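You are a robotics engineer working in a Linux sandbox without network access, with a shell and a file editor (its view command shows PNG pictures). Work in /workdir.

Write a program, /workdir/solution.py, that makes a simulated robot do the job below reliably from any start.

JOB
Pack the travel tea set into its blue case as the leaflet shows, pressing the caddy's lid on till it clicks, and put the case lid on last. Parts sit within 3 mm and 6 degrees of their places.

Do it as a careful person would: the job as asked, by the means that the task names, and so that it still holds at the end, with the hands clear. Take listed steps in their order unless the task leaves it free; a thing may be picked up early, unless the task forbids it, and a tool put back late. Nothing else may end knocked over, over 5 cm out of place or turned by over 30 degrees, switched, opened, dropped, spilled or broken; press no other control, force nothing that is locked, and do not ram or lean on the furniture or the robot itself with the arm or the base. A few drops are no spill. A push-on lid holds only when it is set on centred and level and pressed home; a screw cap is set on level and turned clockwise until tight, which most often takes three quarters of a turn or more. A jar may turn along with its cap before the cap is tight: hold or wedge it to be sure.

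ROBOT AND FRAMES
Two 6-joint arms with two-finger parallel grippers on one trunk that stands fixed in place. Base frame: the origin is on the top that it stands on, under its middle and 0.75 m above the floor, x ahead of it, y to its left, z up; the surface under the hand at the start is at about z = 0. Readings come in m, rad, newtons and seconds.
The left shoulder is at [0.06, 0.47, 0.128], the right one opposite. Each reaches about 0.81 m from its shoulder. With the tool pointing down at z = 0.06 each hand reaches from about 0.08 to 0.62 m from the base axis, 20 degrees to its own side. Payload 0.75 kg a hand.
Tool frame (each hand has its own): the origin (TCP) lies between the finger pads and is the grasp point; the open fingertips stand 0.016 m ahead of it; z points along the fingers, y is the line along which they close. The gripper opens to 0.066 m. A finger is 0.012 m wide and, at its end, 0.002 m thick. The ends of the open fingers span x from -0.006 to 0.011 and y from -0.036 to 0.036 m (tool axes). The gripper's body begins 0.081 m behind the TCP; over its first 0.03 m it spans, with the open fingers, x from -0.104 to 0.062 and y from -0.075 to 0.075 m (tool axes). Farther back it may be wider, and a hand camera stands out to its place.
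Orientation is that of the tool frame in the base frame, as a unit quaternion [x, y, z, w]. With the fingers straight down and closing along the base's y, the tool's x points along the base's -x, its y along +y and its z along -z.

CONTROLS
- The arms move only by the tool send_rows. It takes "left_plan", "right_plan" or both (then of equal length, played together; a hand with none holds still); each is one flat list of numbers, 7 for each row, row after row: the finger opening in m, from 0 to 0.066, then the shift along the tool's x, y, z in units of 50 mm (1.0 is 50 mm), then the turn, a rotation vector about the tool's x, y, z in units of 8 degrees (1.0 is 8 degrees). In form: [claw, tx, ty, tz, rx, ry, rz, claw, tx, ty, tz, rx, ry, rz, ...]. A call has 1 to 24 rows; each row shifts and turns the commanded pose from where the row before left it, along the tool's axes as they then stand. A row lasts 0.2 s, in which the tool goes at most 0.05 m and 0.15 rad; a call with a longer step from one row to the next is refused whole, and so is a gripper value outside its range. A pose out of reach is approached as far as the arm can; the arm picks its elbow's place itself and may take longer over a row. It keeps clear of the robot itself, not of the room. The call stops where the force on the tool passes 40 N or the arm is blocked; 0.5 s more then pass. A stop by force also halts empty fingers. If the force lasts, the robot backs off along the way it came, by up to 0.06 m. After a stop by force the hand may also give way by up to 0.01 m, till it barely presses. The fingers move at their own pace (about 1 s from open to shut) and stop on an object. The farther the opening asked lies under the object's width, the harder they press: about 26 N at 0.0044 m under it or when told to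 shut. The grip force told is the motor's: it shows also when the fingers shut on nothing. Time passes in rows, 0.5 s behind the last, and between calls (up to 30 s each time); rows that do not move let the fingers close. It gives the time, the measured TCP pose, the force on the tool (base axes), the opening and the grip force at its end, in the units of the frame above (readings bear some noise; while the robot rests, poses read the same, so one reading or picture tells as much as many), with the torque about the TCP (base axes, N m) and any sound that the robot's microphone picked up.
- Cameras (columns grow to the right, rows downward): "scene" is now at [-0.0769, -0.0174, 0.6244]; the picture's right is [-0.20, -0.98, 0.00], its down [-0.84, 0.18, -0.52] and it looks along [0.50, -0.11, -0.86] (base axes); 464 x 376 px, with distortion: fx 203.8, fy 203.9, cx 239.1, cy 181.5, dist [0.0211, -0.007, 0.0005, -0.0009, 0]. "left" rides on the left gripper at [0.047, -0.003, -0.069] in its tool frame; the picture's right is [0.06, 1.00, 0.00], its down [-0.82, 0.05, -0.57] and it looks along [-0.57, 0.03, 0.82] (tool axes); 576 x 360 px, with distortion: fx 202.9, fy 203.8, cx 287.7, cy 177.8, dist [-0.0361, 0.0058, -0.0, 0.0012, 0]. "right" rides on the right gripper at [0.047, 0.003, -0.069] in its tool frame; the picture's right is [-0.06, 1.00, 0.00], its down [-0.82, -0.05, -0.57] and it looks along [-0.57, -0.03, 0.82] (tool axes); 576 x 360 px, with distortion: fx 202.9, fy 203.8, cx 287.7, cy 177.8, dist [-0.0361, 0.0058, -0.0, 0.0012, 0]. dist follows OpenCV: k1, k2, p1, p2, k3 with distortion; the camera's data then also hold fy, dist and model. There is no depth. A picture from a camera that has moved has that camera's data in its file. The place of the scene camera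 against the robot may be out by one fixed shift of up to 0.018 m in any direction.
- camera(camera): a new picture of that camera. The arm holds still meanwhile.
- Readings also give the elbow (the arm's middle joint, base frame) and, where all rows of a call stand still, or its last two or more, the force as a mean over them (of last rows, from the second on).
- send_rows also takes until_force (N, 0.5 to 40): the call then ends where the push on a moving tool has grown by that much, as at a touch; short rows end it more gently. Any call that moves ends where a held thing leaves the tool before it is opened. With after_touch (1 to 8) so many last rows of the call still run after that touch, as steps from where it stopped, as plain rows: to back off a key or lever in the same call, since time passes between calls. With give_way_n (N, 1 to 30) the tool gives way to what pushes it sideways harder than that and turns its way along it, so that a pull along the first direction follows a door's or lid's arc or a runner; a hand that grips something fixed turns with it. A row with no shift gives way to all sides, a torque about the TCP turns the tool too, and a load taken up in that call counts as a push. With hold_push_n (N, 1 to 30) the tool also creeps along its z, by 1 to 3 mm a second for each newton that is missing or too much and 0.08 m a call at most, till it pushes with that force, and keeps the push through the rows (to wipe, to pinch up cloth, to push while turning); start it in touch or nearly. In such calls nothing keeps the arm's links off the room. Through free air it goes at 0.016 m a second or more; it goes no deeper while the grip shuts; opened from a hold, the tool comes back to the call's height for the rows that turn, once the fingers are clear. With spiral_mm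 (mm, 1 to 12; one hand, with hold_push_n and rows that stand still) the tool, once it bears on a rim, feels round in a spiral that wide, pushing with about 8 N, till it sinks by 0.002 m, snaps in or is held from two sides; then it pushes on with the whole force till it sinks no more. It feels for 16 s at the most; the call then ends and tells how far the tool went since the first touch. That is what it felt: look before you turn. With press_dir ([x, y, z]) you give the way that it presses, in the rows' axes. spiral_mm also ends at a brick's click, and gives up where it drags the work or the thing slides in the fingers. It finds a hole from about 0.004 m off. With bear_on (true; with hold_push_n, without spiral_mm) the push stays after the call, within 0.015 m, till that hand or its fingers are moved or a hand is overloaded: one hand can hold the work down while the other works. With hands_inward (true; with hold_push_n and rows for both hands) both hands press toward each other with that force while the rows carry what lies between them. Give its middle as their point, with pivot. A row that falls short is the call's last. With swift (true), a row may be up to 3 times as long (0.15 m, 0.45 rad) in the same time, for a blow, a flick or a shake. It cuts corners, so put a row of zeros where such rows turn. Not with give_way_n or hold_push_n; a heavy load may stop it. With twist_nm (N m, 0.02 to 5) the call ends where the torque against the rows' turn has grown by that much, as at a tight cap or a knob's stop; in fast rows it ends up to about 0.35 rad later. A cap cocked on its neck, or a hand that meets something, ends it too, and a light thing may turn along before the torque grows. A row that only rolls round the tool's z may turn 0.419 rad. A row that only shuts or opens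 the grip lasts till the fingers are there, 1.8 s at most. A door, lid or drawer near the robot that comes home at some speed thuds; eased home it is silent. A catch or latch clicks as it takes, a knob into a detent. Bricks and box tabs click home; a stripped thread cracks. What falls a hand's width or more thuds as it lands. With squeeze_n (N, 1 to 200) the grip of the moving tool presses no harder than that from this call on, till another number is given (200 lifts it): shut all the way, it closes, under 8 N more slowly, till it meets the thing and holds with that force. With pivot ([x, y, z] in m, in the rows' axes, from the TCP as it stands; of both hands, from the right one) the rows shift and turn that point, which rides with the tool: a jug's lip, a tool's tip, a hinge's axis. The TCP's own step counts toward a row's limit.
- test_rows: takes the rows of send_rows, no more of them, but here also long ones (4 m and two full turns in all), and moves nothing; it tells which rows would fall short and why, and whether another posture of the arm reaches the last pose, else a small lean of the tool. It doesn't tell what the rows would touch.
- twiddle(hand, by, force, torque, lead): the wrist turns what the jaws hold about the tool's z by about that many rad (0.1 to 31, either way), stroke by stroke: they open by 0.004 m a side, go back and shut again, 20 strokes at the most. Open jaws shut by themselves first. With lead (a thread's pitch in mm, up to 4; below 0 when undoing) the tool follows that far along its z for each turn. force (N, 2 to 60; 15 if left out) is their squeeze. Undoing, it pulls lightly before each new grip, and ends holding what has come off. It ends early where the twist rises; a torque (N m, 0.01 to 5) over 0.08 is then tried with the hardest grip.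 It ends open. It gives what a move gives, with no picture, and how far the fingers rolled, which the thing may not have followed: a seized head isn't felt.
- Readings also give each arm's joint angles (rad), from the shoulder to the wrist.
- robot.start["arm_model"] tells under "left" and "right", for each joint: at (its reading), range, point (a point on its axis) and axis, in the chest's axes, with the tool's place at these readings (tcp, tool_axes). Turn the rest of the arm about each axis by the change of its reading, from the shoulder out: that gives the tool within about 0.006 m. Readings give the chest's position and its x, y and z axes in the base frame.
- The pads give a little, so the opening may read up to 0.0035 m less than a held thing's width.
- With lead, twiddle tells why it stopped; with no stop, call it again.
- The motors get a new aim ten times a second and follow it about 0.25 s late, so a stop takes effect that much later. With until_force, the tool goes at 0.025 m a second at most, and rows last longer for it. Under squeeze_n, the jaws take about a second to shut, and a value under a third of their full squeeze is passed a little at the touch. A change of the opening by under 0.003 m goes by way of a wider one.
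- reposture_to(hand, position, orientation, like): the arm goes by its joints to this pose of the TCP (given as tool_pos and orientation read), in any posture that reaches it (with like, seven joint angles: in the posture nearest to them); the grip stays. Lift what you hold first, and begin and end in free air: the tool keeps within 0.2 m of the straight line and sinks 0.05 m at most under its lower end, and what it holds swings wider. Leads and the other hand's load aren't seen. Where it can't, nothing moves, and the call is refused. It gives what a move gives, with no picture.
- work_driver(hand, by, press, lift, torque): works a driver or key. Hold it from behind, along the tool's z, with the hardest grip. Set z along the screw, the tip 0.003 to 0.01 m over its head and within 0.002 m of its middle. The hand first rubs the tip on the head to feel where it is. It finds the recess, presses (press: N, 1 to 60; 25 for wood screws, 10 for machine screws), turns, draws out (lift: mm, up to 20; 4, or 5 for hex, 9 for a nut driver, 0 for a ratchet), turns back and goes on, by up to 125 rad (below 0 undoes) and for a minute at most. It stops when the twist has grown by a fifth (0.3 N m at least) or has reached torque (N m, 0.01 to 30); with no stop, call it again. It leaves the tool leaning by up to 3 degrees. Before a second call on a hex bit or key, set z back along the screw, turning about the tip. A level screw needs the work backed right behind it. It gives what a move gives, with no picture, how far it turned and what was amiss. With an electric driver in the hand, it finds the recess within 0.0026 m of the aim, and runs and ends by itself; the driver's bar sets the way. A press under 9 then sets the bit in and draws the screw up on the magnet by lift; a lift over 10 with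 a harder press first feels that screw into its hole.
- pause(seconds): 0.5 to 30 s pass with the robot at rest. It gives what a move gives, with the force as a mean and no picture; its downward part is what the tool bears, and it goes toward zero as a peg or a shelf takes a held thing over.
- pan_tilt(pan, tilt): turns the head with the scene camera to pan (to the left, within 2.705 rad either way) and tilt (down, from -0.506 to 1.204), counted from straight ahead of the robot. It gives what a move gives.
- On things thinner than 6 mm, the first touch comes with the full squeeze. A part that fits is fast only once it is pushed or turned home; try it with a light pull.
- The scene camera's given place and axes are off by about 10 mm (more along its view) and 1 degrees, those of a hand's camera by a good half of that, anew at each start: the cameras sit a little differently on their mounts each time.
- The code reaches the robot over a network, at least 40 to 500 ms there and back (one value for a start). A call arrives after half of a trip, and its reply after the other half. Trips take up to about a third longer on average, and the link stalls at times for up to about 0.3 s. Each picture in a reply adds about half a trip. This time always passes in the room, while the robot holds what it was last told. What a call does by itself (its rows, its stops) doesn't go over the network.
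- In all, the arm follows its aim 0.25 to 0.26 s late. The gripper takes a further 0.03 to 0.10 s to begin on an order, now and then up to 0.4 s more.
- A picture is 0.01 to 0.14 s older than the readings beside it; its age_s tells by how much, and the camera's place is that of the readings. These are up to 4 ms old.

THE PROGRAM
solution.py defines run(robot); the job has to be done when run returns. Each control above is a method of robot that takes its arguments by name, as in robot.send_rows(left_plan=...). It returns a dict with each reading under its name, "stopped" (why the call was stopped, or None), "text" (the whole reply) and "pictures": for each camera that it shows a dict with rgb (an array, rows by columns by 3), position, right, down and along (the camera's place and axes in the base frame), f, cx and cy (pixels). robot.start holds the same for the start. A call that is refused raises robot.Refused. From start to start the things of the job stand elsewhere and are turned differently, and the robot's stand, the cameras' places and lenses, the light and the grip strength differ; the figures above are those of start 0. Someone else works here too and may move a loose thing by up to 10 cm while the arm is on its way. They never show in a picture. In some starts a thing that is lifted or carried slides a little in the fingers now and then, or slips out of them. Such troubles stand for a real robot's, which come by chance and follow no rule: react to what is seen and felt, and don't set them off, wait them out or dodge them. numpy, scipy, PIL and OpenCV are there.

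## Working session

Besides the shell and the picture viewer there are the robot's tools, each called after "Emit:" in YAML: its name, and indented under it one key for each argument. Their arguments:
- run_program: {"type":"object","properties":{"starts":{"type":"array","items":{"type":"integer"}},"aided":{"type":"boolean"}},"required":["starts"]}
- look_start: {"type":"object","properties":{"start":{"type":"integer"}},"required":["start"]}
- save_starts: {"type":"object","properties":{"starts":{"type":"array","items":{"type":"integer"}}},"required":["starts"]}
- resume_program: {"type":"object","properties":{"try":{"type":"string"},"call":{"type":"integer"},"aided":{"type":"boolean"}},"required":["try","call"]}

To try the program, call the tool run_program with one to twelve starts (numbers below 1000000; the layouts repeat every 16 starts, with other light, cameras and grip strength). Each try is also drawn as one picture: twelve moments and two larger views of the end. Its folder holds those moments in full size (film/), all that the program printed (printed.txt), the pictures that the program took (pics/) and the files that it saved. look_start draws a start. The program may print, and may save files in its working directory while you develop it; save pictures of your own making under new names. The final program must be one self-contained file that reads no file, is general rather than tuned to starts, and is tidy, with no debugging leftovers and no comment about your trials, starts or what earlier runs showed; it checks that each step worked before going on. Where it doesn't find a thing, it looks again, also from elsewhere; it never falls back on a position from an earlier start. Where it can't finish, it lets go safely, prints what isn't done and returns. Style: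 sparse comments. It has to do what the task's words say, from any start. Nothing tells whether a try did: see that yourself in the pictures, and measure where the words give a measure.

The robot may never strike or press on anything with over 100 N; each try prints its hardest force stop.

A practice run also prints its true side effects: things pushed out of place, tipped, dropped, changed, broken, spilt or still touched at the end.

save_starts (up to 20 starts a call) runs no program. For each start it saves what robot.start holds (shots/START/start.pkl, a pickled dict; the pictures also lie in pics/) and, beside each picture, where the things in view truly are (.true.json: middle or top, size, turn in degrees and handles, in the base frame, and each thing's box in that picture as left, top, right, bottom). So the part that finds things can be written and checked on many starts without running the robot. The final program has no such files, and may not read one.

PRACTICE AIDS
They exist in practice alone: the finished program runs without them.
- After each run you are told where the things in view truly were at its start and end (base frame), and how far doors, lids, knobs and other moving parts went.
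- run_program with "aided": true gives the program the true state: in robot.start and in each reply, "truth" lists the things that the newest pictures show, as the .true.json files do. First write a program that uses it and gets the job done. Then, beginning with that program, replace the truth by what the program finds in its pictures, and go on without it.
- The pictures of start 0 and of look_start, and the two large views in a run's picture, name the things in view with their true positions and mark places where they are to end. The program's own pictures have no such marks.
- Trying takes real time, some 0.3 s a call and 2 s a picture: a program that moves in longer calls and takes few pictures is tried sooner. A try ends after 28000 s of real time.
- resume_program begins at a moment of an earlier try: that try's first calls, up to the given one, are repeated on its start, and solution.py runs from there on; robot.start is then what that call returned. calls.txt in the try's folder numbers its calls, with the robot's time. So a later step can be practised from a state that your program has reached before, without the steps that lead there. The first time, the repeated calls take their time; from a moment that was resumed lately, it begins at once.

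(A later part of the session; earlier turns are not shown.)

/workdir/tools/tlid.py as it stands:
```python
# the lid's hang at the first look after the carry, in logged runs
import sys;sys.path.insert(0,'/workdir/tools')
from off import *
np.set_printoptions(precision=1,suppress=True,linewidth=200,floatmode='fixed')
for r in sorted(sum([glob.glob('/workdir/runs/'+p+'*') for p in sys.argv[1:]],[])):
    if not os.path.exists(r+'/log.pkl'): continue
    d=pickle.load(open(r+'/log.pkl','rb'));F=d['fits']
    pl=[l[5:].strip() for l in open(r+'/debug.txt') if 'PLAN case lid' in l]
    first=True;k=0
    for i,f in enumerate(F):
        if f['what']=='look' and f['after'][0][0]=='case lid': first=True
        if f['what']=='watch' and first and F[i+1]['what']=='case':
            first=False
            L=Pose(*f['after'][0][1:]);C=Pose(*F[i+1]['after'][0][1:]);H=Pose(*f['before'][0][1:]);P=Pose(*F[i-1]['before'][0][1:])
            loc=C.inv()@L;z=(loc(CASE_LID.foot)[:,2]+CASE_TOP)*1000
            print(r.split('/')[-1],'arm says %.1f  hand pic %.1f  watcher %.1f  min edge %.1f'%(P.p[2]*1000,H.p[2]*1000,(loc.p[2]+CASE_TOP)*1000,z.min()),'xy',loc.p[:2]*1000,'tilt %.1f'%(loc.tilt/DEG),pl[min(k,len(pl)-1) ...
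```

Emit:
run_program:
  starts: [1018,1029,1032,1035,1034,1030,1025,1027]
  aided: true

```text
start 1018: the program ran to its end; ended at 681 s after 518 calls; force stops 0; side effects: none; picture: runs/024_start1018/film.png
truly, at the start (base frame, m): green tea cup middle [0.157, 0.164, 0.029], turned -66.0 degrees; green tea cup middle [0.201, 0.085, 0.029], turned -23.0 degrees; green tea cup middle [0.089, -0.131, 0.02], turned -22.0 degrees; green tea cup middle [0.29, 0.101, 0.029], turned 31.0 degrees; green travel teapot middle [0.377, 0.207, 0.036], turned -84.0 degrees; steel tea strainer middle [0.385, 0.075, 0.033], turned -90.0 degrees; green teapot lid middle [0.22, -0.01, 0.023], turned 134.0 degrees; red tea caddy middle [0.128, 0.079, 0.031], turned -71.0 degrees; blue case lid middle [0.291, -0.42, 0.069], turned -173.0 degrees; gold caddy lid middle [0.118, -0.031, 0.008], turned -143.0 degrees; tea set case middle [0.35, -0.09, 0.023], turned -90.0 degrees; wooden bead middle [0.243, 0.23, 0.021], turned 10.0 degrees; wooden bead middle [0.251, 0.243, 0.021], turned 135.0 degrees; wooden bead middle [0.229, 0.237, 0.021], turned -14.0 degrees; wooden bead middle [0.257, 0.257, 0.021], turned -100.0 degrees; wooden bead middle [0.238, 0.25, 0.021], turned 109.0 degrees
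truly, at the end (base frame, m): blue case lid middle [0.35, -0.089, 0.087], turned -90.0 degrees; case lid middle [0.234, 0.281, 0.029], turned to -0.0 degrees (shut 0.0, open 170.0); wooden bead middle [0.2, 0.285, 0.021], turned 160.0 degrees; wooden bead middle [0.214, 0.278, 0.021], turned -175.0 degrees; upper notebook cover middle [0.287, 0.313, 0.014], turned to -0.0 degrees (shut 0.0, open 178.0); bead case middle [0.234, 0.281, 0.021], turned -117.0 degrees; wooden bead middle [0.228, 0.271, 0.021], turned -150.0 degrees; wooden bead middle [0.195, 0.271, 0.021], turned 35.0 degrees; notebook middle [0.287, 0.313, 0.01], turned -72.0 degrees; wooden bead middle [0.209, 0.264, 0.021], turned 60.0 degrees; lower notebook cover middle [0.286, 0.311, 0.007], turned to -0.0 degrees (shut 0.0, open 178.0); wooden bead middle [0.223, 0.257, 0.021], turned 85.0 degrees; wooden bead middle [0.186, 0.258, 0.021], turned -90.0 degrees; notebook middle [0.286, 0.311, 0.003], turned -73.0 degrees; wooden bead middle [0.2, 0.251, 0.021], turned -65.0 degrees; tissue roll middle [0.409, 0.432, 0.05], turned -82.0 degrees
truly, parts that move: case lid turns from 0 (shut) to 170 (open) degrees: -0 at the start, -0 to -0 on the way, -0 at the end; upper notebook cover turns from 0 (shut) to 178 (open) degrees: -0 at the start, -0 to -0 on the way, -0 at the end; lower notebook cover turns from 0 (shut) to 178 (open) degrees: -0 at the start, -0 to -0 on the way, -0 at the end
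the right arm can't reach [ 0.4 -0.0  0.1]
the teapot is turned otherwise than it seemed
The tea set is packed.
real 1212 s, cpu 89 s, 93 pictures, 425 calls, t=681

start 1029: the program ran to its end; ended at 608 s after 430 calls; force stops 0; side effects: none; picture: runs/024_start1029/film.png
truly, at the start (base frame, m): green tea cup middle [0.269, 0.261, 0.029], turned -95.0 degrees; green tea cup middle [0.268, 0.188, 0.029], turned 159.0 degrees; green tea cup middle [0.166, 0.119, 0.029], turned -135.0 degrees; green tea cup middle [0.136, 0.255, 0.024], turned 44.0 degrees; green travel teapot middle [0.385, 0.248, 0.037], turned -90.0 degrees; steel tea strainer middle [0.385, 0.175, 0.033], turned -90.0 degrees; green teapot lid middle [0.141, 0.035, 0.019], turned -123.0 degrees; red tea caddy middle [0.407, -0.191, 0.04], turned -128.0 degrees; blue case lid middle [0.214, -0.191, 0.069], turned 0.0 degrees; gold caddy lid middle [0.125, -0.06, 0.008], turned -166.0 degrees; tea set case middle [0.35, 0.01, 0.023], turned -90.0 degrees; tea set work board middle [0.3, -0.02, 0.005], turned -90.0 degrees; wooden bead middle [0.243, 0.33, 0.021], turned 10.0 degrees; wooden bead middle [0.251, 0.343, 0.021], turned 135.0 degrees; wooden bead middle [0.257, 0.357, 0.021], turned -100.0 degrees; wooden bead middle [0.238, 0.35, 0.021], turned 109.0 degrees
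truly, at the end (base frame, m): blue case lid middle [0.351, 0.01, 0.087], turned 90.0 degrees; case lid middle [0.234, 0.381, 0.029], turned to -0.0 degrees (shut 0.0, open 170.0); bead case middle [0.234, 0.381, 0.021], turned -117.0 degrees; wooden bead middle [0.229, 0.337, 0.021], turned -14.0 degrees; wooden bead middle [0.251, 0.343, 0.021], turned 135.0 degrees; wooden bead middle [0.243, 0.33, 0.021], turned 10.0 degrees; upper notebook cover middle [0.287, 0.413, 0.014], turned to -0.0 degrees (shut 0.0, open 178.0); notebook middle [0.287, 0.413, 0.01], turned -72.0 degrees; lower notebook cover middle [0.286, 0.411, 0.007], turned to -0.0 degrees (shut 0.0, open 178.0); notebook middle [0.286, 0.411, 0.003], turned -73.0 degrees; scribble pad middle [0.245, -0.45, 0.004], turned -98.0 degrees; tissue roll middle [0.409, 0.532, 0.05], turned -82.0 degrees; marker cap middle [0.484, 0.464, 0.06], turned -168.0 degrees; plastic spatula middle [0.479, 0.407, 0.033], turned -149.0 degrees; blue jumbo whiteboard marker middle [0.489, 0.416, 0.043], turned -168.0 degrees; marker cap middle [0.479, 0.401, 0.017], turned -87.0 degrees
truly, parts that move: case lid turns from 0 (shut) to 170 (open) degrees: -0 at the start, -0 to -0 on the way, -0 at the end; upper notebook cover turns from 0 (shut) to 178 (open) degrees: -0 at the start, -0 to -0 on the way, -0 at the end; lower notebook cover turns from 0 (shut) to 178 (open) degrees: -0 at the start, -0 to -0 on the way, -0 at the end
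The tea set is packed.
real 1125 s, cpu 84 s, 80 pictures, 350 calls, t=608

start 1032: the program ran to its end; ended at 626 s after 476 calls; force stops 0; side effects: none; picture: runs/024_start1032/film.png
truly, at the start (base frame, m): green tea cup middle [0.346, 0.329, 0.02], turned -34.0 degrees; green tea cup middle [0.144, 0.055, 0.026], turned -12.0 degrees; green tea cup middle [0.215, 0.095, 0.029], turned -90.0 degrees; green tea cup middle [0.14, -0.045, 0.025], turned -117.0 degrees; green travel teapot middle [0.385, 0.248, 0.037], turned -90.0 degrees; steel tea strainer middle [0.385, 0.175, 0.033], turned -90.0 degrees; green teapot lid middle [0.281, 0.184, 0.023], turned -154.0 degrees; red tea caddy middle [0.103, 0.197, 0.022], turned -98.0 degrees; blue case lid middle [0.298, -0.269, 0.069], turned 112.0 degrees; gold caddy lid middle [0.223, 0.013, 0.017], turned 115.0 degrees; tea set case middle [0.35, 0.01, 0.023], turned -90.0 degrees; tea set work board middle [0.3, -0.02, 0.005], turned -90.0 degrees; tea set leaflet middle [0.552, -0.01, 0.133], turned -90.0 degrees; wooden bead middle [0.243, 0.33, 0.021], turned 10.0 degrees; wooden bead middle [0.251, 0.343, 0.021], turned 135.0 degrees; wooden bead middle [0.257, 0.357, 0.021], turned -100.0 degrees
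truly, at the end (base frame, m): blue case lid middle [0.351, 0.01, 0.087], turned 90.0 degrees; case lid middle [0.234, 0.381, 0.029], turned to -0.0 degrees (shut 0.0, open 170.0); bead case middle [0.234, 0.381, 0.021], turned -117.0 degrees; upper notebook cover middle [0.287, 0.413, 0.014], turned to -0.0 degrees (shut 0.0, open 178.0); notebook middle [0.287, 0.413, 0.01], turned -72.0 degrees; lower notebook cover middle [0.286, 0.411, 0.007], turned to -0.0 degrees (shut 0.0, open 178.0); scribble pad middle [0.245, -0.45, 0.004], turned -98.0 degrees; notebook middle [0.286, 0.411, 0.003], turned -73.0 degrees; tissue roll middle [0.409, 0.532, 0.05], turned -82.0 degrees; marker cap middle [0.484, 0.464, 0.06], turned -168.0 degrees; plastic spatula middle [0.479, 0.407, 0.033], turned -149.0 degrees; blue jumbo whiteboard marker middle [0.489, 0.416, 0.043], turned -168.0 degrees; marker cap middle [0.479, 0.401, 0.017], turned -87.0 degrees; marker cap middle [0.5, 0.47, 0.05], turned -160.0 degrees; blue pocket whiteboard marker middle [0.505, 0.428, 0.039], turned -160.0 degrees; black pocket whiteboard marker middle [0.511, 0.44, 0.016], turned -89.0 degrees
truly, parts that move: case lid turns from 0 (shut) to 170 (open) degrees: -0 at the start, -0 to -0 on the way, -0 at the end; upper notebook cover turns from 0 (shut) to 178 (open) degrees: -0 at the start, -0 to -0 on the way, -0 at the end; lower notebook cover turns from 0 (shut) to 178 (open) degrees: -0 at the start, -0 to -0 on the way, -0 at the end
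The tea set is packed.
real 1162 s, cpu 111 s, 89 pictures, 387 calls, t=626

start 1035: the program ran to its end; ended at 652 s after 468 calls; force stops 0; side effects: none; picture: runs/024_start1035/film.png
truly, at the start (base frame, m): green tea cup middle [0.125, -0.015, 0.02], turned 39.0 degrees; green tea cup middle [0.127, 0.239, 0.02], turned 108.0 degrees; green tea cup middle [0.2, -0.013, 0.029], turned -100.0 degrees; green tea cup middle [0.364, 0.334, 0.02], turned -45.0 degrees; green travel teapot middle [0.251, 0.223, 0.037], turned 159.0 degrees; steel tea strainer middle [0.401, 0.191, 0.033], turned -68.0 degrees; green teapot lid middle [0.141, 0.092, 0.019], turned 103.0 degrees; red tea caddy middle [0.346, -0.144, 0.04], turned 127.0 degrees; blue case lid middle [0.311, -0.312, 0.069], turned -30.0 degrees; gold caddy lid middle [0.142, -0.109, 0.013], turned 64.0 degrees; tea set work board middle [0.3, -0.02, 0.005], turned -90.0 degrees; tea set case middle [0.35, 0.01, 0.023], turned -90.0 degrees; tea set leaflet middle [0.552, -0.01, 0.133], turned -90.0 degrees; wooden bead middle [0.243, 0.33, 0.021], turned 10.0 degrees; wooden bead middle [0.251, 0.343, 0.021], turned 135.0 degrees; wooden bead middle [0.229, 0.337, 0.021], turned -14.0 degrees
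truly, at the end (base frame, m): blue case lid middle [0.349, 0.011, 0.087], turned 90.0 degrees; case lid middle [0.234, 0.381, 0.029], turned to -0.0 degrees (shut 0.0, open 170.0); wooden bead middle [0.228, 0.371, 0.021], turned -150.0 degrees; wooden bead middle [0.2, 0.385, 0.021], turned 160.0 degrees; wooden bead middle [0.209, 0.364, 0.021], turned 60.0 degrees; wooden bead middle [0.195, 0.371, 0.021], turned 35.0 degrees; wooden bead middle [0.223, 0.357, 0.021], turned 85.0 degrees; bead case middle [0.234, 0.381, 0.021], turned -117.0 degrees; wooden bead middle [0.238, 0.35, 0.021], turned 109.0 degrees; wooden bead middle [0.257, 0.357, 0.021], turned -100.0 degrees; wooden bead middle [0.2, 0.351, 0.021], turned -65.0 degrees; wooden bead middle [0.215, 0.344, 0.021], turned -40.0 degrees; wooden bead middle [0.186, 0.358, 0.021], turned -90.0 degrees; wooden bead middle [0.229, 0.337, 0.021], turned -14.0 degrees; upper notebook cover middle [0.287, 0.413, 0.014], turned to -0.0 degrees (shut 0.0, open 178.0); notebook middle [0.287, 0.413, 0.01], turned -72.0 degrees
truly, parts that move: case lid turns from 0 (shut) to 170 (open) degrees: -0 at the start, -0 to -0 on the way, -0 at the end; upper notebook cover turns from 0 (shut) to 178 (open) degrees: -0 at the start, -0 to -0 on the way, -0 at the end; lower notebook cover turns from 0 (shut) to 178 (open) degrees: -0 at the start, -0 to -0 on the way, -0 at the end
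the teapot is not where it was
the caddy lid is turned otherwise than it seemed
the caddy lid is turned otherwise than it seemed
The tea set is packed.
real 1204 s, cpu 89 s, 88 pictures, 380 calls, t=652

start 1034: the program ran to its end; ended at 779 s after 483 calls; force stops 0; side effects: none; picture: runs/024_start1034/film.png
truly, at the start (base frame, m): green tea cup middle [0.157, 0.164, 0.029], turned -66.0 degrees; green tea cup middle [0.201, 0.085, 0.029], turned -23.0 degrees; green tea cup middle [0.089, -0.131, 0.02], turned -22.0 degrees; green tea cup middle [0.29, 0.101, 0.029], turned 31.0 degrees; green travel teapot middle [0.377, 0.207, 0.036], turned -84.0 degrees; steel tea strainer middle [0.385, 0.075, 0.033], turned -90.0 degrees; green teapot lid middle [0.22, -0.01, 0.023], turned 134.0 degrees; red tea caddy middle [0.128, 0.079, 0.031], turned -71.0 degrees; blue case lid middle [0.291, -0.42, 0.069], turned -173.0 degrees; gold caddy lid middle [0.118, -0.031, 0.008], turned -143.0 degrees; tea set case middle [0.35, -0.09, 0.023], turned -90.0 degrees; tea set work board middle [0.3, -0.12, 0.005], turned -90.0 degrees; tea set leaflet middle [0.552, -0.11, 0.133], turned -90.0 degrees; wooden bead middle [0.243, 0.23, 0.021], turned 10.0 degrees; wooden bead middle [0.229, 0.237, 0.021], turned -14.0 degrees; wooden bead middle [0.251, 0.243, 0.021], turned 135.0 degrees
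truly, at the end (base frame, m): blue case lid middle [0.35, -0.09, 0.087], turned -90.0 degrees; case lid middle [0.234, 0.281, 0.029], turned to -0.0 degrees (shut 0.0, open 170.0); upper notebook cover middle [0.287, 0.313, 0.014], turned to -0.0 degrees (shut 0.0, open 178.0); bead case middle [0.234, 0.281, 0.021], turned -117.0 degrees; notebook middle [0.287, 0.313, 0.01], turned -72.0 degrees; lower notebook cover middle [0.286, 0.311, 0.007], turned to -0.0 degrees (shut 0.0, open 178.0); wooden bead middle [0.186, 0.258, 0.021], turned -90.0 degrees; notebook middle [0.286, 0.311, 0.003], turned -73.0 degrees; tissue roll middle [0.409, 0.432, 0.05], turned -82.0 degrees; scribble pad middle [0.245, -0.55, 0.004], turned -98.0 degrees; marker cap middle [0.484, 0.364, 0.06], turned -168.0 degrees; blue jumbo whiteboard marker middle [0.489, 0.316, 0.043], turned -168.0 degrees; plastic spatula middle [0.479, 0.307, 0.033], turned -149.0 degrees; marker cap middle [0.479, 0.301, 0.017], turned -87.0 degrees; blue pocket whiteboard marker middle [0.505, 0.328, 0.039], turned -160.0 degrees; black pocket whiteboard marker middle [0.511, 0.34, 0.016], turned -89.0 degrees
truly, parts that move: case lid turns from 0 (shut) to 170 (open) degrees: -0 at the start, -0 to -0 on the way, -0 at the end; upper notebook cover turns from 0 (shut) to 178 (open) degrees: -0 at the start, -0 to -0 on the way, -0 at the end; lower notebook cover turns from 0 (shut) to 178 (open) degrees: -0 at the start, -0 to -0 on the way, -0 at the end
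The tea set is packed.
real 1316 s, cpu 97 s, 84 pictures, 399 calls, t=779

start 1030: the program ran to its end; ended at 587 s after 450 calls; force stops 1, the hardest at 44 N; side effects: none; picture: runs/024_start1030/film.png
truly, at the start (base frame, m): green tea cup middle [0.223, -0.003, 0.029], turned 151.0 degrees; green tea cup middle [0.17, 0.075, 0.029], turned 130.0 degrees; green tea cup middle [0.065, -0.079, 0.02], turned 175.0 degrees; green tea cup middle [0.267, 0.076, 0.029], turned -20.0 degrees; green travel teapot middle [0.385, 0.148, 0.037], turned -90.0 degrees; steel tea strainer middle [0.307, 0.163, 0.033], turned -142.0 degrees; green teapot lid middle [0.056, 0.146, 0.014], turned 70.0 degrees; red tea caddy middle [0.132, -0.053, 0.035], turned -159.0 degrees; blue case lid middle [0.314, -0.414, 0.069], turned 60.0 degrees; gold caddy lid middle [0.235, -0.186, 0.017], turned 2.0 degrees; tea set case middle [0.35, -0.09, 0.023], turned -90.0 degrees; tea set work board middle [0.3, -0.12, 0.005], turned -90.0 degrees; tea set leaflet middle [0.552, -0.11, 0.133], turned -90.0 degrees; wooden bead middle [0.243, 0.23, 0.021], turned 10.0 degrees; wooden bead middle [0.251, 0.243, 0.021], turned 135.0 degrees; wooden bead middle [0.229, 0.237, 0.021], turned -14.0 degrees
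truly, at the end (base frame, m): blue case lid middle [0.35, -0.089, 0.087], turned 90.0 degrees; case lid middle [0.234, 0.281, 0.029], turned to -0.0 degrees (shut 0.0, open 170.0); upper notebook cover middle [0.287, 0.313, 0.014], turned to -0.0 degrees (shut 0.0, open 178.0); bead case middle [0.234, 0.281, 0.021], turned -117.0 degrees; notebook middle [0.287, 0.313, 0.01], turned -72.0 degrees; wooden bead middle [0.195, 0.271, 0.021], turned 35.0 degrees; lower notebook cover middle [0.286, 0.311, 0.007], turned to -0.0 degrees (shut 0.0, open 178.0); notebook middle [0.286, 0.311, 0.003], turned -73.0 degrees; wooden bead middle [0.186, 0.258, 0.021], turned -90.0 degrees; tissue roll middle [0.409, 0.432, 0.05], turned -82.0 degrees; scribble pad middle [0.245, -0.55, 0.004], turned -98.0 degrees; marker cap middle [0.484, 0.364, 0.06], turned -168.0 degrees; blue jumbo whiteboard marker middle [0.489, 0.316, 0.043], turned -168.0 degrees; plastic spatula middle [0.479, 0.307, 0.033], turned -149.0 degrees; marker cap middle [0.481, 0.32, 0.013], turned -89.0 degrees; marker cap middle [0.479, 0.301, 0.017], turned -87.0 degrees
truly, parts that move: case lid turns from 0 (shut) to 170 (open) degrees: -0 at the start, -0 to -0 on the way, -0 at the end; upper notebook cover turns from 0 (shut) to 178 (open) degrees: -0 at the start, -0 to -0 on the way, -0 at the end; lower notebook cover turns from 0 (shut) to 178 (open) degrees: -0 at the start, -0 to -0 on the way, -0 at the end; binder clip lever turns from 0 (shut) to 38 (open) degrees: -0 at the start, -0 to -0 on the way, -0 at the end
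the fingers did not close on the caddy lid
neither hand can get the caddy lid to its place
The tea set is packed.
real 1091 s, cpu 87 s, 85 pictures, 365 calls, t=587

start 1025: the program ran to its end; ended at 601 s after 446 calls; force stops 0; side effects: none; picture: runs/024_start1025/film.png
truly, at the start (base frame, m): green tea cup middle [0.189, 0.195, 0.029], turned 176.0 degrees; green tea cup middle [0.374, 0.282, 0.02], turned -14.0 degrees; green tea cup middle [0.139, 0.119, 0.025], turned -170.0 degrees; green tea cup middle [0.166, 0.028, 0.029], turned -165.0 degrees; green travel teapot middle [0.385, 0.198, 0.037], turned -90.0 degrees; steel tea strainer middle [0.385, 0.125, 0.033], turned -90.0 degrees; green teapot lid middle [0.306, 0.119, 0.023], turned 10.0 degrees; red tea caddy middle [0.224, -0.143, 0.04], turned 120.0 degrees; blue case lid middle [0.285, -0.322, 0.069], turned 67.0 degrees; gold caddy lid middle [0.129, -0.105, 0.008], turned -40.0 degrees; tea set case middle [0.35, -0.04, 0.023], turned -90.0 degrees; tea set work board middle [0.3, -0.07, 0.005], turned -90.0 degrees; tea set leaflet middle [0.552, -0.06, 0.133], turned -90.0 degrees; wooden bead middle [0.243, 0.28, 0.021], turned 10.0 degrees; wooden bead middle [0.251, 0.293, 0.021], turned 135.0 degrees; wooden bead middle [0.229, 0.287, 0.021], turned -14.0 degrees
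truly, at the end (base frame, m): blue case lid middle [0.351, -0.04, 0.087], turned 90.0 degrees; case lid middle [0.234, 0.331, 0.029], turned to -0.0 degrees (shut 0.0, open 170.0); wooden bead middle [0.2, 0.335, 0.021], turned 160.0 degrees; wooden bead middle [0.228, 0.321, 0.021], turned -150.0 degrees; bead case middle [0.234, 0.331, 0.021], turned -117.0 degrees; wooden bead middle [0.195, 0.321, 0.021], turned 35.0 degrees; wooden bead middle [0.209, 0.314, 0.021], turned 60.0 degrees; wooden bead middle [0.223, 0.307, 0.021], turned 85.0 degrees; wooden bead middle [0.186, 0.308, 0.021], turned -90.0 degrees; upper notebook cover middle [0.287, 0.363, 0.014], turned to -0.0 degrees (shut 0.0, open 178.0); wooden bead middle [0.2, 0.301, 0.021], turned -65.0 degrees; wooden bead middle [0.238, 0.3, 0.021], turned 109.0 degrees; wooden bead middle [0.215, 0.294, 0.021], turned -40.0 degrees; notebook middle [0.287, 0.363, 0.01], turned -72.0 degrees; lower notebook cover middle [0.285, 0.361, 0.007], turned to -0.0 degrees (shut 0.0, open 178.0); notebook middle [0.285, 0.361, 0.003], turned -73.0 degrees
truly, parts that move: case lid turns from 0 (shut) to 170 (open) degrees: -0 at the start, -0 to -0 on the way, -0 at the end; upper notebook cover turns from 0 (shut) to 178 (open) degrees: -0 at the start, -0 to -0 on the way, -0 at the end; lower notebook cover turns from 0 (shut) to 178 (open) degrees: -0 at the start, -0 to -0 on the way, -0 at the end
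The tea set is packed.
real 1123 s, cpu 85 s, 82 pictures, 364 calls, t=600

start 1027: the program ran to its end; ended at 557 s after 451 calls; force stops 0; side effects: none; picture: runs/024_start1027/film.png
truly, at the start (base frame, m): green tea cup middle [0.259, 0.193, 0.029], turned 104.0 degrees; green tea cup middle [0.204, 0.101, 0.029], turned -104.0 degrees; green tea cup middle [0.14, -0.031, 0.025], turned -14.0 degrees; green tea cup middle [0.345, 0.335, 0.02], turned -63.0 degrees; green travel teapot middle [0.422, 0.208, 0.037], turned -14.0 degrees; steel tea strainer middle [0.385, 0.125, 0.033], turned -90.0 degrees; green teapot lid middle [0.137, 0.213, 0.018], turned -52.0 degrees; red tea caddy middle [0.312, 0.125, 0.04], turned -2.0 degrees; blue case lid middle [0.212, -0.301, 0.069], turned -16.0 degrees; gold caddy lid middle [0.22, 0.031, 0.017], turned -70.0 degrees; tea set case middle [0.35, -0.04, 0.023], turned -90.0 degrees; tea set work board middle [0.3, -0.07, 0.005], turned -90.0 degrees; tea set leaflet middle [0.552, -0.06, 0.133], turned -90.0 degrees; wooden bead middle [0.238, 0.324, 0.021], turned 16.0 degrees; wooden bead middle [0.245, 0.338, 0.021], turned 141.0 degrees; wooden bead middle [0.223, 0.33, 0.021], turned -7.0 degrees
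truly, at the end (base frame, m): blue case lid middle [0.351, -0.039, 0.087], turned -90.0 degrees; case lid middle [0.224, 0.374, 0.029], turned to -0.0 degrees (shut 0.0, open 170.0); bead case middle [0.224, 0.374, 0.021], turned -111.0 degrees; wooden bead middle [0.23, 0.344, 0.021], turned 115.0 degrees; wooden bead middle [0.223, 0.33, 0.021], turned -7.0 degrees; wooden bead middle [0.238, 0.324, 0.021], turned 16.0 degrees; upper notebook cover middle [0.273, 0.412, 0.014], turned to -0.0 degrees (shut 0.0, open 178.0); notebook middle [0.273, 0.412, 0.01], turned -66.0 degrees; lower notebook cover middle [0.271, 0.41, 0.007], turned to -0.0 degrees (shut 0.0, open 178.0); notebook middle [0.271, 0.41, 0.003], turned -67.0 degrees; scribble pad middle [0.245, -0.5, 0.004], turned -98.0 degrees; tissue roll middle [0.409, 0.482, 0.05], turned -82.0 degrees; marker cap middle [0.484, 0.414, 0.06], turned -168.0 degrees; marker cap middle [0.5, 0.42, 0.05], turned -160.0 degrees; blue jumbo whiteboard marker middle [0.489, 0.366, 0.043], turned -168.0 degrees; plastic spatula middle [0.479, 0.357, 0.033], turned -149.0 degrees
truly, parts that move: case lid turns from 0 (shut) to 170 (open) degrees: -0 at the start, -0 to -0 on the way, -0 at the end; upper notebook cover turns from 0 (shut) to 178 (open) degrees: -0 at the start, -0 to -0 on the way, -0 at the end; lower notebook cover turns from 0 (shut) to 178 (open) degrees: -0 at the start, -0 to -0 on the way, -0 at the end
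The tea set is packed.
real 1064 s, cpu 83 s, 84 pictures, 367 calls, t=557
```

```bash
cd /workdir && python3 tools/tlid.py 024; python3 tools/tsag.py 024 | grep -v "d radius"; cat tools/verify.py | head -40; python3 tools/verify.py 024 | cut -c1-260
```

```text
024_start1018 arm says 141.4  hand pic 141.4  watcher 140.4  min edge 139.2 xy [-2.9  1.3] tilt 0.7 d at [ 290.0 -419.3   10.3] tilt 0 right cost 0.3 pitch 0 yaw 7->90 direct
024_start1025 arm says 143.0  hand pic 143.0  watcher 142.7  min edge 142.2 xy [0.6 3.2] tilt 0.3 d at [ 285.8 -321.0   10.7] tilt 0 right cost 1.3 pitch -9 yaw 66->90 direct
024_start1027 arm says 146.3  hand pic 146.4  watcher 145.3  min edge 144.9 xy [3.5 2.2] tilt 0.3 d at [ 214.0 -299.1   10.4] tilt 0 right cost 1.3 pitch -9 yaw 165->90 direct
024_start1029 arm says 149.0  hand pic 148.9  watcher 149.2  min edge 148.0 xy [-0.1  2.4] tilt 0.7 d at [ 211.1 -192.0   10.1] tilt 0 right cost 5.1 pitch -27 yaw 1->90 direct
024_start1030 arm says 143.3  hand pic 143.2  watcher 142.4  min edge 141.3 xy [-0.4  3.1] tilt 0.6 d at [ 306.3 -415.6   10.5] tilt 0 right cost 0.2 pitch 0 yaw 60->90 direct
024_start1032 arm says 143.8  hand pic 143.7  watcher 144.3  min edge 143.2 xy [1.5 3.3] tilt 0.7 d at [ 300.2 -271.3   10.6] tilt 0 right cost 5.1 pitch -27 yaw 111->90 direct
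024_start1034 arm says 143.3  hand pic 143.2  watcher 142.2  min edge 141.6 xy [0.8 1.3] tilt 0.3 d at [ 290.0 -418.7   10.6] tilt 0 right cost 0.3 pitch 0 yaw 7->90 direct
024_start1035 arm says 145.9  hand pic 145.8  watcher 145.7  min edge 145.1 xy [-0.8  3.6] tilt 0.4 d at [ 306.1 -311.0   11.1] tilt 0 right cost 5.1 pitch -27 yaw -30->90 direct
empty 434 z err pct 0,1,5,50,95,100 [-13.0  -9.0  -6.7   0.1   4.0   6.3] xy [2.0 4.9 6.1 7.2] rot [0.8 1.6 2.2]
part 245 z err pct 0,1,5,50,95,100 [-7.5 -6.7 -4.7 -1.0  3.8 10.6] xy [1.6 4.0 4.8 6.3] rot [0.6 1.1 1.2]
lid 33 z err pct 0,1,5,50,95,100 [-5.8 -5.3 -4.0 -0.5  4.5  7.8] xy [1.4 3.5 4.0 4.1] rot [0.5 1.1 1.3]
# verify.py prefix: true places of the packed parts before the case lid is fetched (aided runs)
import sys,glob,pickle,numpy as np
SL={'green travel teapot':[(31.2,66.3-6.5,45)],'steel tea strainer':[(31.2,66.3,61)],'green teapot lid':[(31.2,66.3,91)],'red tea caddy':[(35.1,-70.1,48)],'gold caddy lid':[(35.1,-70.1,77)],'green tea cup':[(36.1,-4.9,37),(-37.1,66.3,37),(-37.1,-2.9,37),(-37.1,-70.1,37)]}
for r in sorted(glob.glob('/workdir/runs/'+sys.argv[1]+'*')):
    d=pickle.load(open(r+'/log.pkl','rb'));ns=[f['n'] for f in d['fits'] if f['what']=='look' and f['after'][0][0]=='case lid']
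    if not ns: continue
    last={};case=None
    for e in d['log'][:ns[0]][-8:]:
        for t in e['truth'] or []:
            if t['name']=='tea set case': case=t
    for e in d['log'][:ns[0]][-4:]:
        for t in e['truth'] or []:
            if t['name'] in SL:
                p=(np.array(t['centre'])-[*case['centre'][:2],0])*1000
                k=min(range(len(SL[t['name']])),key=lambda k:np.linalg.norm(p-SL[t['name']][k]))
                last[t['name'],k]=(p-SL[t['name']][k],t['tilt'],t['yaw'])
    print(r[-12:],'case',case['yaw'],' '.join('%s(%.0f,%.0f,%.0f%s%s)'%(n.split()[-1][:4],*v[0],' t%d'%v[1] if v[1] else '',' y%d'%v[2] if n[-3:] in('pot','ddy') else '') for (n,k),v in sorted(last.items())))
24_start1018 case -90.0 lid(1,0,0) cup(1,1,0) cup(0,-1,0) cup(1,-0,0) cup(1,1,0) lid(1,-1,0) teap(1,-1,0 y-89) cadd(1,0,0 y-91) stra(1,-0,0)
24_start1025 case -90.0 lid(1,0,0) cup(-0,-0,0) cup(1,-0,0) cup(0,-1,0) cup(0,1,0) lid(-0,-1,0) teap(-0,-1,0 y-88) cadd(1,0,0 y-91) stra(-1,-0,0)
24_start1027 case -90.0 lid(1,0,0) cup(1,-0,0) cup(0,-1,0) cup(0,-0,0) cup(0,0,0) lid(-0,1,0) teap(-1,-1,0 y-89) cadd(1,0,0 y-95) stra(-1,-0,0)
24_start1029 case -90.0 lid(1,0,0) cup(-0,-1,0) cup(0,-0,0) cup(0,-0,0) cup(-1,0,0) lid(-0,1,0) teap(-1,0,0 y-90) cadd(1,0,0 y-91) stra(1,1,0)
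24_start1030 case -90.0 lid(1,1,0) cup(-0,1,0) cup(1,1,0) cup(0,1,0) cup(1,1,0) lid(1,-0,0) teap(1,-1,0 y-90) cadd(1,1,0 y-90) stra(2,-1,0)
24_start1032 case -90.0 lid(1,1,0) cup(1,-1,0) cup(0,-1,0) cup(0,-1,0) cup(1,0,0) lid(-0,1,0) teap(1,1,0 y-89) cadd(1,1,0 y-89) stra(-0,1,0)
24_start1034 case -90.0 lid(1,1,0) cup(-0,-0,0) cup(0,1,0) cup(1,1,0) cup(1,1,0) lid(-0,-0,0) teap(-0,0,0 y-89) cadd(1,1,0 y-91) stra(-0,-0,0)
24_start1035 case -90.0 lid(-0,1,0) cup(-1,1,0) cup(-1,1,0) cup(0,-1,0) cup(0,1,0) lid(-0,-0,0) teap(-0,-1,0 y-89) cadd(-0,1,0 y-91) stra(-1,-0,0)
```

```bash
cd /workdir && grep -n -B22 -A22 "can't reach" runs/024_start1018/debug.txt | cut -c1-200; echo ======; grep -n -B12 -A30 "did not close" runs/024_start1030/debug.txt | cut -c1-220; grep -n "TEXT" runs/024_start1030/debug.txt | cut -c1-250
```

```text
12- 111    down 6.84 [0.8 1.1 7.3] [2.1 0.7 3.6]
13- 113    down 0.00 [1.2 0.5 0.8] [1.5 0.2 3.5]
14- 114   grasp error [ 1.0  0.3 -0.0] width 56.30 25.70
15- 116   #16 hand teapot s=0.64 n=81 [-0.1 -0.3  0.2] [ 0.0 -0.1 -0.5] [3.1 0.1 8.7]
16- 116   low 23 [53.0 53.0 53.0 52.0 59.0 68.0 69.0 71.0 71.0 71.0 70.0 70.0 66.0 52.0 51.0 52.0 52.0 52.0 49.0 43.0 42.0 42.0 29.0]
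17- 124   #17 hand teapot s=0.50 n=63 [ 0.0 -0.1 -0.4] [-1.9 -1.7 -1.5] [3.5 0.1 9.0]
18- 128    free [-0.0 -0.6  9.8] [  1.8 -10.2  -1.9]
19- 129    down 6.52 [-1.8 -0.9  7.4] [  3.0 -18.9  -0.9]
20- 130    down 3.26 [-1.2  0.2  4.9] [  4.1 -19.5   0.8]
21- 131    down 0.00 [-0.2 -1.7  5.2] [-3.9 14.4  1.8]
22- 136 checkpoint 67 teapot
23- 136 PLAN teapot at [ 195.6 -107.6    9.7] tilt 0 right cost 0.7 pitch 0 yaw 180->-45 direct
24- 148   #18 look teapot s=0.56 n=85 [ 0.0 -0.9 -0.4] [ 0.1  0.4 -2.0]
25- 150   #19 look teapot s=0.56 n=164 [-0.3 -0.0  0.3] [0.2 0.4 0.2]
26- 152    free [-0.1  0.3 30.7] [0.1 2.1 4.4]
27- 154    down 23.00 [ 0.8 -0.4 22.4] [-0.5  2.2  2.9]
28- 155    down 14.91 [ 0.4 -1.2 14.6] [ 1.2 -0.6  2.9]
29- 156    down 7.32 [-1.0  0.6  7.6] [0.5 1.7 3.0]
30- 157    down 0.00 [ 0.5 -0.5  0.3] [-0.5  2.5  2.3]
31- 159   grasp error [ 0.6 -0.4  0.0] width 56.40 25.30
32- 160   #20 hand teapot s=0.61 n=67 [ 0.8 -0.1  0.2] [-0.1  0.1 80.6] [2.7 0.0 7.8]
33- 160   low None
34: 160 PRINT the right arm can't reach [ 0.4 -0.0  0.1]
35- 160   low 3 [42.0 42.0 29.0]
36- 162   #21 hand teapot s=0.61 n=66 [ 0.1 -0.0  0.0] [ 0.0 -0.0  9.1] [2.7 0.0 7.8]
37- 164    free [0.1 1.5 6.9] [2.0 2.0 2.3]
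38- 165    down 3.43 [-0.3  1.2  5.1] [0.6 4.2 7.2]
39- 166    down 0.00 [-0.2  1.2  4.9] [-0.2  3.4 12.1]
40- 172 checkpoint 94 teapot
41- 172 PLAN teapot at [ 195.2 -104.0    9.7] tilt 0 right cost 0.7 pitch 0 yaw 75->135 direct
42- 176   #22 look teapot s=0.53 n=83 [-0.4  0.0  0.0] [ 0.2 -0.0  1.5]
43- 176 PRINT the teapot is turned otherwise than it seemed
44- 176 checkpoint 96 teapot
45- 176 PLAN teapot at [ 194.8 -104.1    9.6] tilt 0 right cost 1.0 pitch 0 yaw -58->90 direct
46- 182   #23 look teapot s=0.59 n=94 [-0.2 -0.1  0.0] [-0.3  0.1 -0.1]
47- 184   #24 look teapot s=0.61 n=188 [-0.1 -0.2  0.2] [-0.2  0.2 -0.4]
48- 187    free [ 0.2 -0.6 30.5] [0.1 1.8 3.1]
49- 188    down 22.87 [ 0.0 -0.3 23.7] [1.6 1.8 4.1]
50- 189    down 15.25 [-0.4  0.9 14.8] [1.8 1.5 3.4]
51- 190    down 7.42 [0.2 0.0 7.9] [0.0 2.2 2.8]
52- 192    down 0.00 [ 0.1 -0.1  1.2] [0.5 2.0 1.8]
53- 193   grasp error [0.2 0.2 1.1] width 56.40 26.20
54- 195   #25 hand teapot s=0.57 n=71 [-0.2  0.3  0.3] [ 0.1  0.1 -0.2] [2.8 0.0 8.7]
55- 195   low 24 [41.0 41.0 41.0 41.0 41.0 41.0 47.0 52.0 53.0 53.0 53.0 53.0 53.0 53.0 53.0 53.0 53.0 53.0 53.0 53.0 53.0 53.0 53.0 48.0]
56- 202   #26 hand teapot s=0.57 n=70 [-0.0 -0.1  0.0] [-0.0  0.0  0.1] [2.9 0.0 8.7]
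======
250- 447   #61 set caddy s=0.54 n=76 [ 0.6  0.0 -1.7] [ 0.4  0.1 -0.0]
251- 447   #61 case case s=0.55 n=233 [-0.1  0.1 -0.4] [-0.5 -0.2  0.1]
252- 447   seated [ 1.4 -0.2 -1.6] 0.55 0.06
253- 447 checkpoint 337 caddy lid
254- 447 PLAN caddy lid at [ 228.7 -187.8    8.4] tilt 0 right cost 5.8 pitch 0 yaw 165->-15 direct
255- 452   #62 look caddy lid s=0.57 n=41 [-2.2  1.2 -5.4] [3.9 4.0 0.0]
256- 454   #63 look caddy lid s=0.46 n=64 [-1.1  0.9  0.0] [4.2 5.1 0.0]
257- 456    free [-0.2  0.5 14.0] [0.7 1.5 3.0]
258- 457    down 7.02 [ 0.4 -0.8  7.9] [-0.9  1.8  4.3]
259- 458    down 0.00 [1.2 0.4 4.6] [-0.1 -1.7 19.1]
260- 462    TEXT stops so far: 1, the hardest at 44 N | stopped in row 1 (right hand): the force on the tool passed its limit at 44 N (the readings are from after the stop); the commanded pose is now the measured one
261- 462   grasp error [1.0 0.3 5.1] width 53.30 0.00
262: 462 PRINT the fingers did not close on the caddy lid
263- 464    TEXT stops so far: 1, the hardest at 44 N
264- 465    TEXT stops so far: 1, the hardest at 44 N
265- 466    TEXT stops so far: 1, the hardest at 44 N
266- 466 checkpoint 353 caddy lid
267- 466 PRINT neither hand can get the caddy lid to its place
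268- 466 checkpoint 353 caddy lid
269- 471    TEXT stops so far: 1, the hardest at 44 N
270- 474    TEXT stops so far: 1, the hardest at 44 N
271- 478    TEXT stops so far: 1, the hardest at 44 N
272- 481    TEXT stops so far: 1, the hardest at 44 N
273- 484    TEXT stops so far: 1, the hardest at 44 N
274- 484   discover caddy lid:0.66 [ 229.8 -187.5    8.8]
275- 484 PLAN caddy lid at [ 229.3 -187.3    8.7] tilt 0 right cost 5.8 pitch 0 yaw -15->165 direct
276- 488    TEXT stops so far: 1, the hardest at 44 N
277- 488   #67 look caddy lid s=0.56 n=42 [-1.0 -0.4  2.2] [ 3.1  1.8 -0.0]
278- 489    TEXT stops so far: 1, the hardest at 44 N
279- 489   #68 look caddy lid s=0.55 n=76 [-0.2  0.4 -0.1] [ 1.5  3.3 -0.0]
280- 490    TEXT stops so far: 1, the hardest at 44 N
281- 491    TEXT stops so far: 1, the hardest at 44 N
282- 491    free [-0.1  0.2 13.5] [ 0.7 -0.7  2.8]
283- 492    TEXT stops so far: 1, the hardest at 44 N
284- 492    down 6.73 [0.2 1.0 7.5] [-0.3  1.2  3.4]
285- 493    TEXT stops so far: 1, the hardest at 44 N
286- 493    down 0.00 [-1.0  0.8 -0.1] [0.2 1.7 3.0]
287- 494    TEXT stops so far: 1, the hardest at 44 N
288- 494   grasp error [-1.2  0.3 -1.1] width 45.20 33.30
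289- 496    TEXT stops so far: 1, the hardest at 44 N
290- 496   #69 hand caddy lid s=0.54 n=30 [-0.7  0.1 -0.4] [ 1.4  2.4 -0.0] [ 1.9 -0.1 10.8]
291- 496   low 29 [ 40.0  48.0  56.0  56.0  72.0  78.0  78.0  78.0  75.0  75.0  75.0  75.0  74.0  75.0  77.0  77.0  91.0  98.0 100.0 100.0 100.0  96.0  96.0  99.0  99.0  99.0  97.0  97.0  91.0]
292- 501    TEXT stops so far: 1, the hardest at 44 N
260: 462    TEXT stops so far: 1, the hardest at 44 N | stopped in row 1 (right hand): the force on the tool passed its limit at 44 N (the readings are from after the stop); the commanded pose is now the measured one
263: 464    TEXT stops so far: 1, the hardest at 44 N
264: 465    TEXT stops so far: 1, the hardest at 44 N
265: 466    TEXT stops so far: 1, the hardest at 44 N
269: 471    TEXT stops so far: 1, the hardest at 44 N
270: 474    TEXT stops so far: 1, the hardest at 44 N
271: 478    TEXT stops so far: 1, the hardest at 44 N
272: 481    TEXT stops so far: 1, the hardest at 44 N
273: 484    TEXT stops so far: 1, the hardest at 44 N
276: 488    TEXT stops so far: 1, the hardest at 44 N
278: 489    TEXT stops so far: 1, the hardest at 44 N
280: 490    TEXT stops so far: 1, the hardest at 44 N
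281: 491    TEXT stops so far: 1, the hardest at 44 N
283: 492    TEXT stops so far: 1, the hardest at 44 N
285: 493    TEXT stops so far: 1, the hardest at 44 N
287: 494    TEXT stops so far: 1, the hardest at 44 N
289: 496    TEXT stops so far: 1, the hardest at 44 N
292: 501    TEXT stops so far: 1, the hardest at 44 N
293: 504    TEXT stops so far: 1, the hardest at 44 N
296: 505    TEXT stops so far: 1, the hardest at 44 N
297: 506    TEXT stops so far: 1, the hardest at 44 N
298: 507    TEXT stops so far: 1, the hardest at 44 N
303: 508    TEXT stops so far: 1, the hardest at 44 N
305: 509    TEXT stops so far: 1, the hardest at 44 N
307: 510    TEXT stops so far: 1, the hardest at 44 N
309: 511    TEXT stops so far: 1, the hardest at 44 N
311: 512    TEXT stops so far: 1, the hardest at 44 N
313: 513    TEXT heard: snap | stops so far: 1, the hardest at 44 N
315: 514    TEXT stops so far: 1, the hardest at 44 N
317: 515    TEXT stops so far: 1, the hardest at 44 N
318: 517    TEXT stops so far: 1, the hardest at 44 N
319: 518    TEXT stops so far: 1, the hardest at 44 N
325: 523    TEXT stops so far: 1, the hardest at 44 N
334: 525    TEXT stops so far: 1, the hardest at 44 N
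335: 527    TEXT stops so far: 1, the hardest at 44 N
336: 529    TEXT stops so far: 1, the hardest at 44 N
337: 531    TEXT stops so far: 1, the hardest at 44 N
339: 534    TEXT stops so far: 1, the hardest at 44 N
341: 535    TEXT stops so far: 1, the hardest at 44 N
343: 537    TEXT stops so far: 1, the hardest at 44 N
344: 538    TEXT stops so far: 1, the hardest at 44 N
346: 539    TEXT stops so far: 1, the hardest at 44 N
348: 539    TEXT stops so far: 1, the hardest at 44 N
349: 540    TEXT stops so far: 1, the hardest at 44 N
350: 542    TEXT stops so far: 1, the hardest at 44 N
352: 543    TEXT stops so far: 1, the hardest at 44 N
355: 545    TEXT stops so far: 1, the hardest at 44 N
356: 546    TEXT stops so far: 1, the hardest at 44 N
357: 548    TEXT stops so far: 1, the hardest at 44 N
358: 549    TEXT stops so far: 1, the hardest at 44 N
362: 550    TEXT stops so far: 1, the hardest at 44 N
363: 551    TEXT stops so far: 1, the hardest at 44 N
364: 552    TEXT stops so far: 1, the hardest at 44 N
365: 553    TEXT stops so far: 1, the hardest at 44 N
367: 554    TEXT stops so far: 1, the hardest at 44 N
369: 555    TEXT stops so far: 1, the hardest at 44 N
371: 556    TEXT stops so far: 1, the hardest at 44 N
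373: 558    TEXT stops so far: 1, the hardest at 44 N
375: 559    TEXT stops so far: 1, the hardest at 44 N
377: 560    TEXT stops so far: 1, the hardest at 44 N
379: 561    TEXT stops so far: 1, the hardest at 44 N
381: 562    TEXT stops so far: 1, the hardest at 44 N
383: 564    TEXT stops so far: 1, the hardest at 44 N
385: 565    TEXT stops so far: 1, the hardest at 44 N
390: 566    TEXT stops so far: 1, the hardest at 44 N
391: 567    TEXT stops so far: 1, the hardest at 44 N
396: 569    TEXT stops so far: 1, the hardest at 44 N
398: 570    TEXT stops so far: 1, the hardest at 44 N
400: 571    TEXT stops so far: 1, the hardest at 44 N
402: 572    TEXT stops so far: 1, the hardest at 44 N
404: 573    TEXT stops so far: 1, the hardest at 44 N
406: 574    TEXT stops so far: 1, the hardest at 44 N
408: 574    TEXT stops so far: 1, the hardest at 44 N
410: 576    TEXT stops so far: 1, the hardest at 44 N
411: 577    TEXT stops so far: 1, the hardest at 44 N
412: 578    TEXT stops so far: 1, the hardest at 44 N
417: 581    TEXT stops so far: 1, the hardest at 44 N
418: 583    TEXT stops so far: 1, the hardest at 44 N
419: 585    TEXT stops so far: 1, the hardest at 44 N
420: 587    TEXT stops so far: 1, the hardest at 44 N
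```

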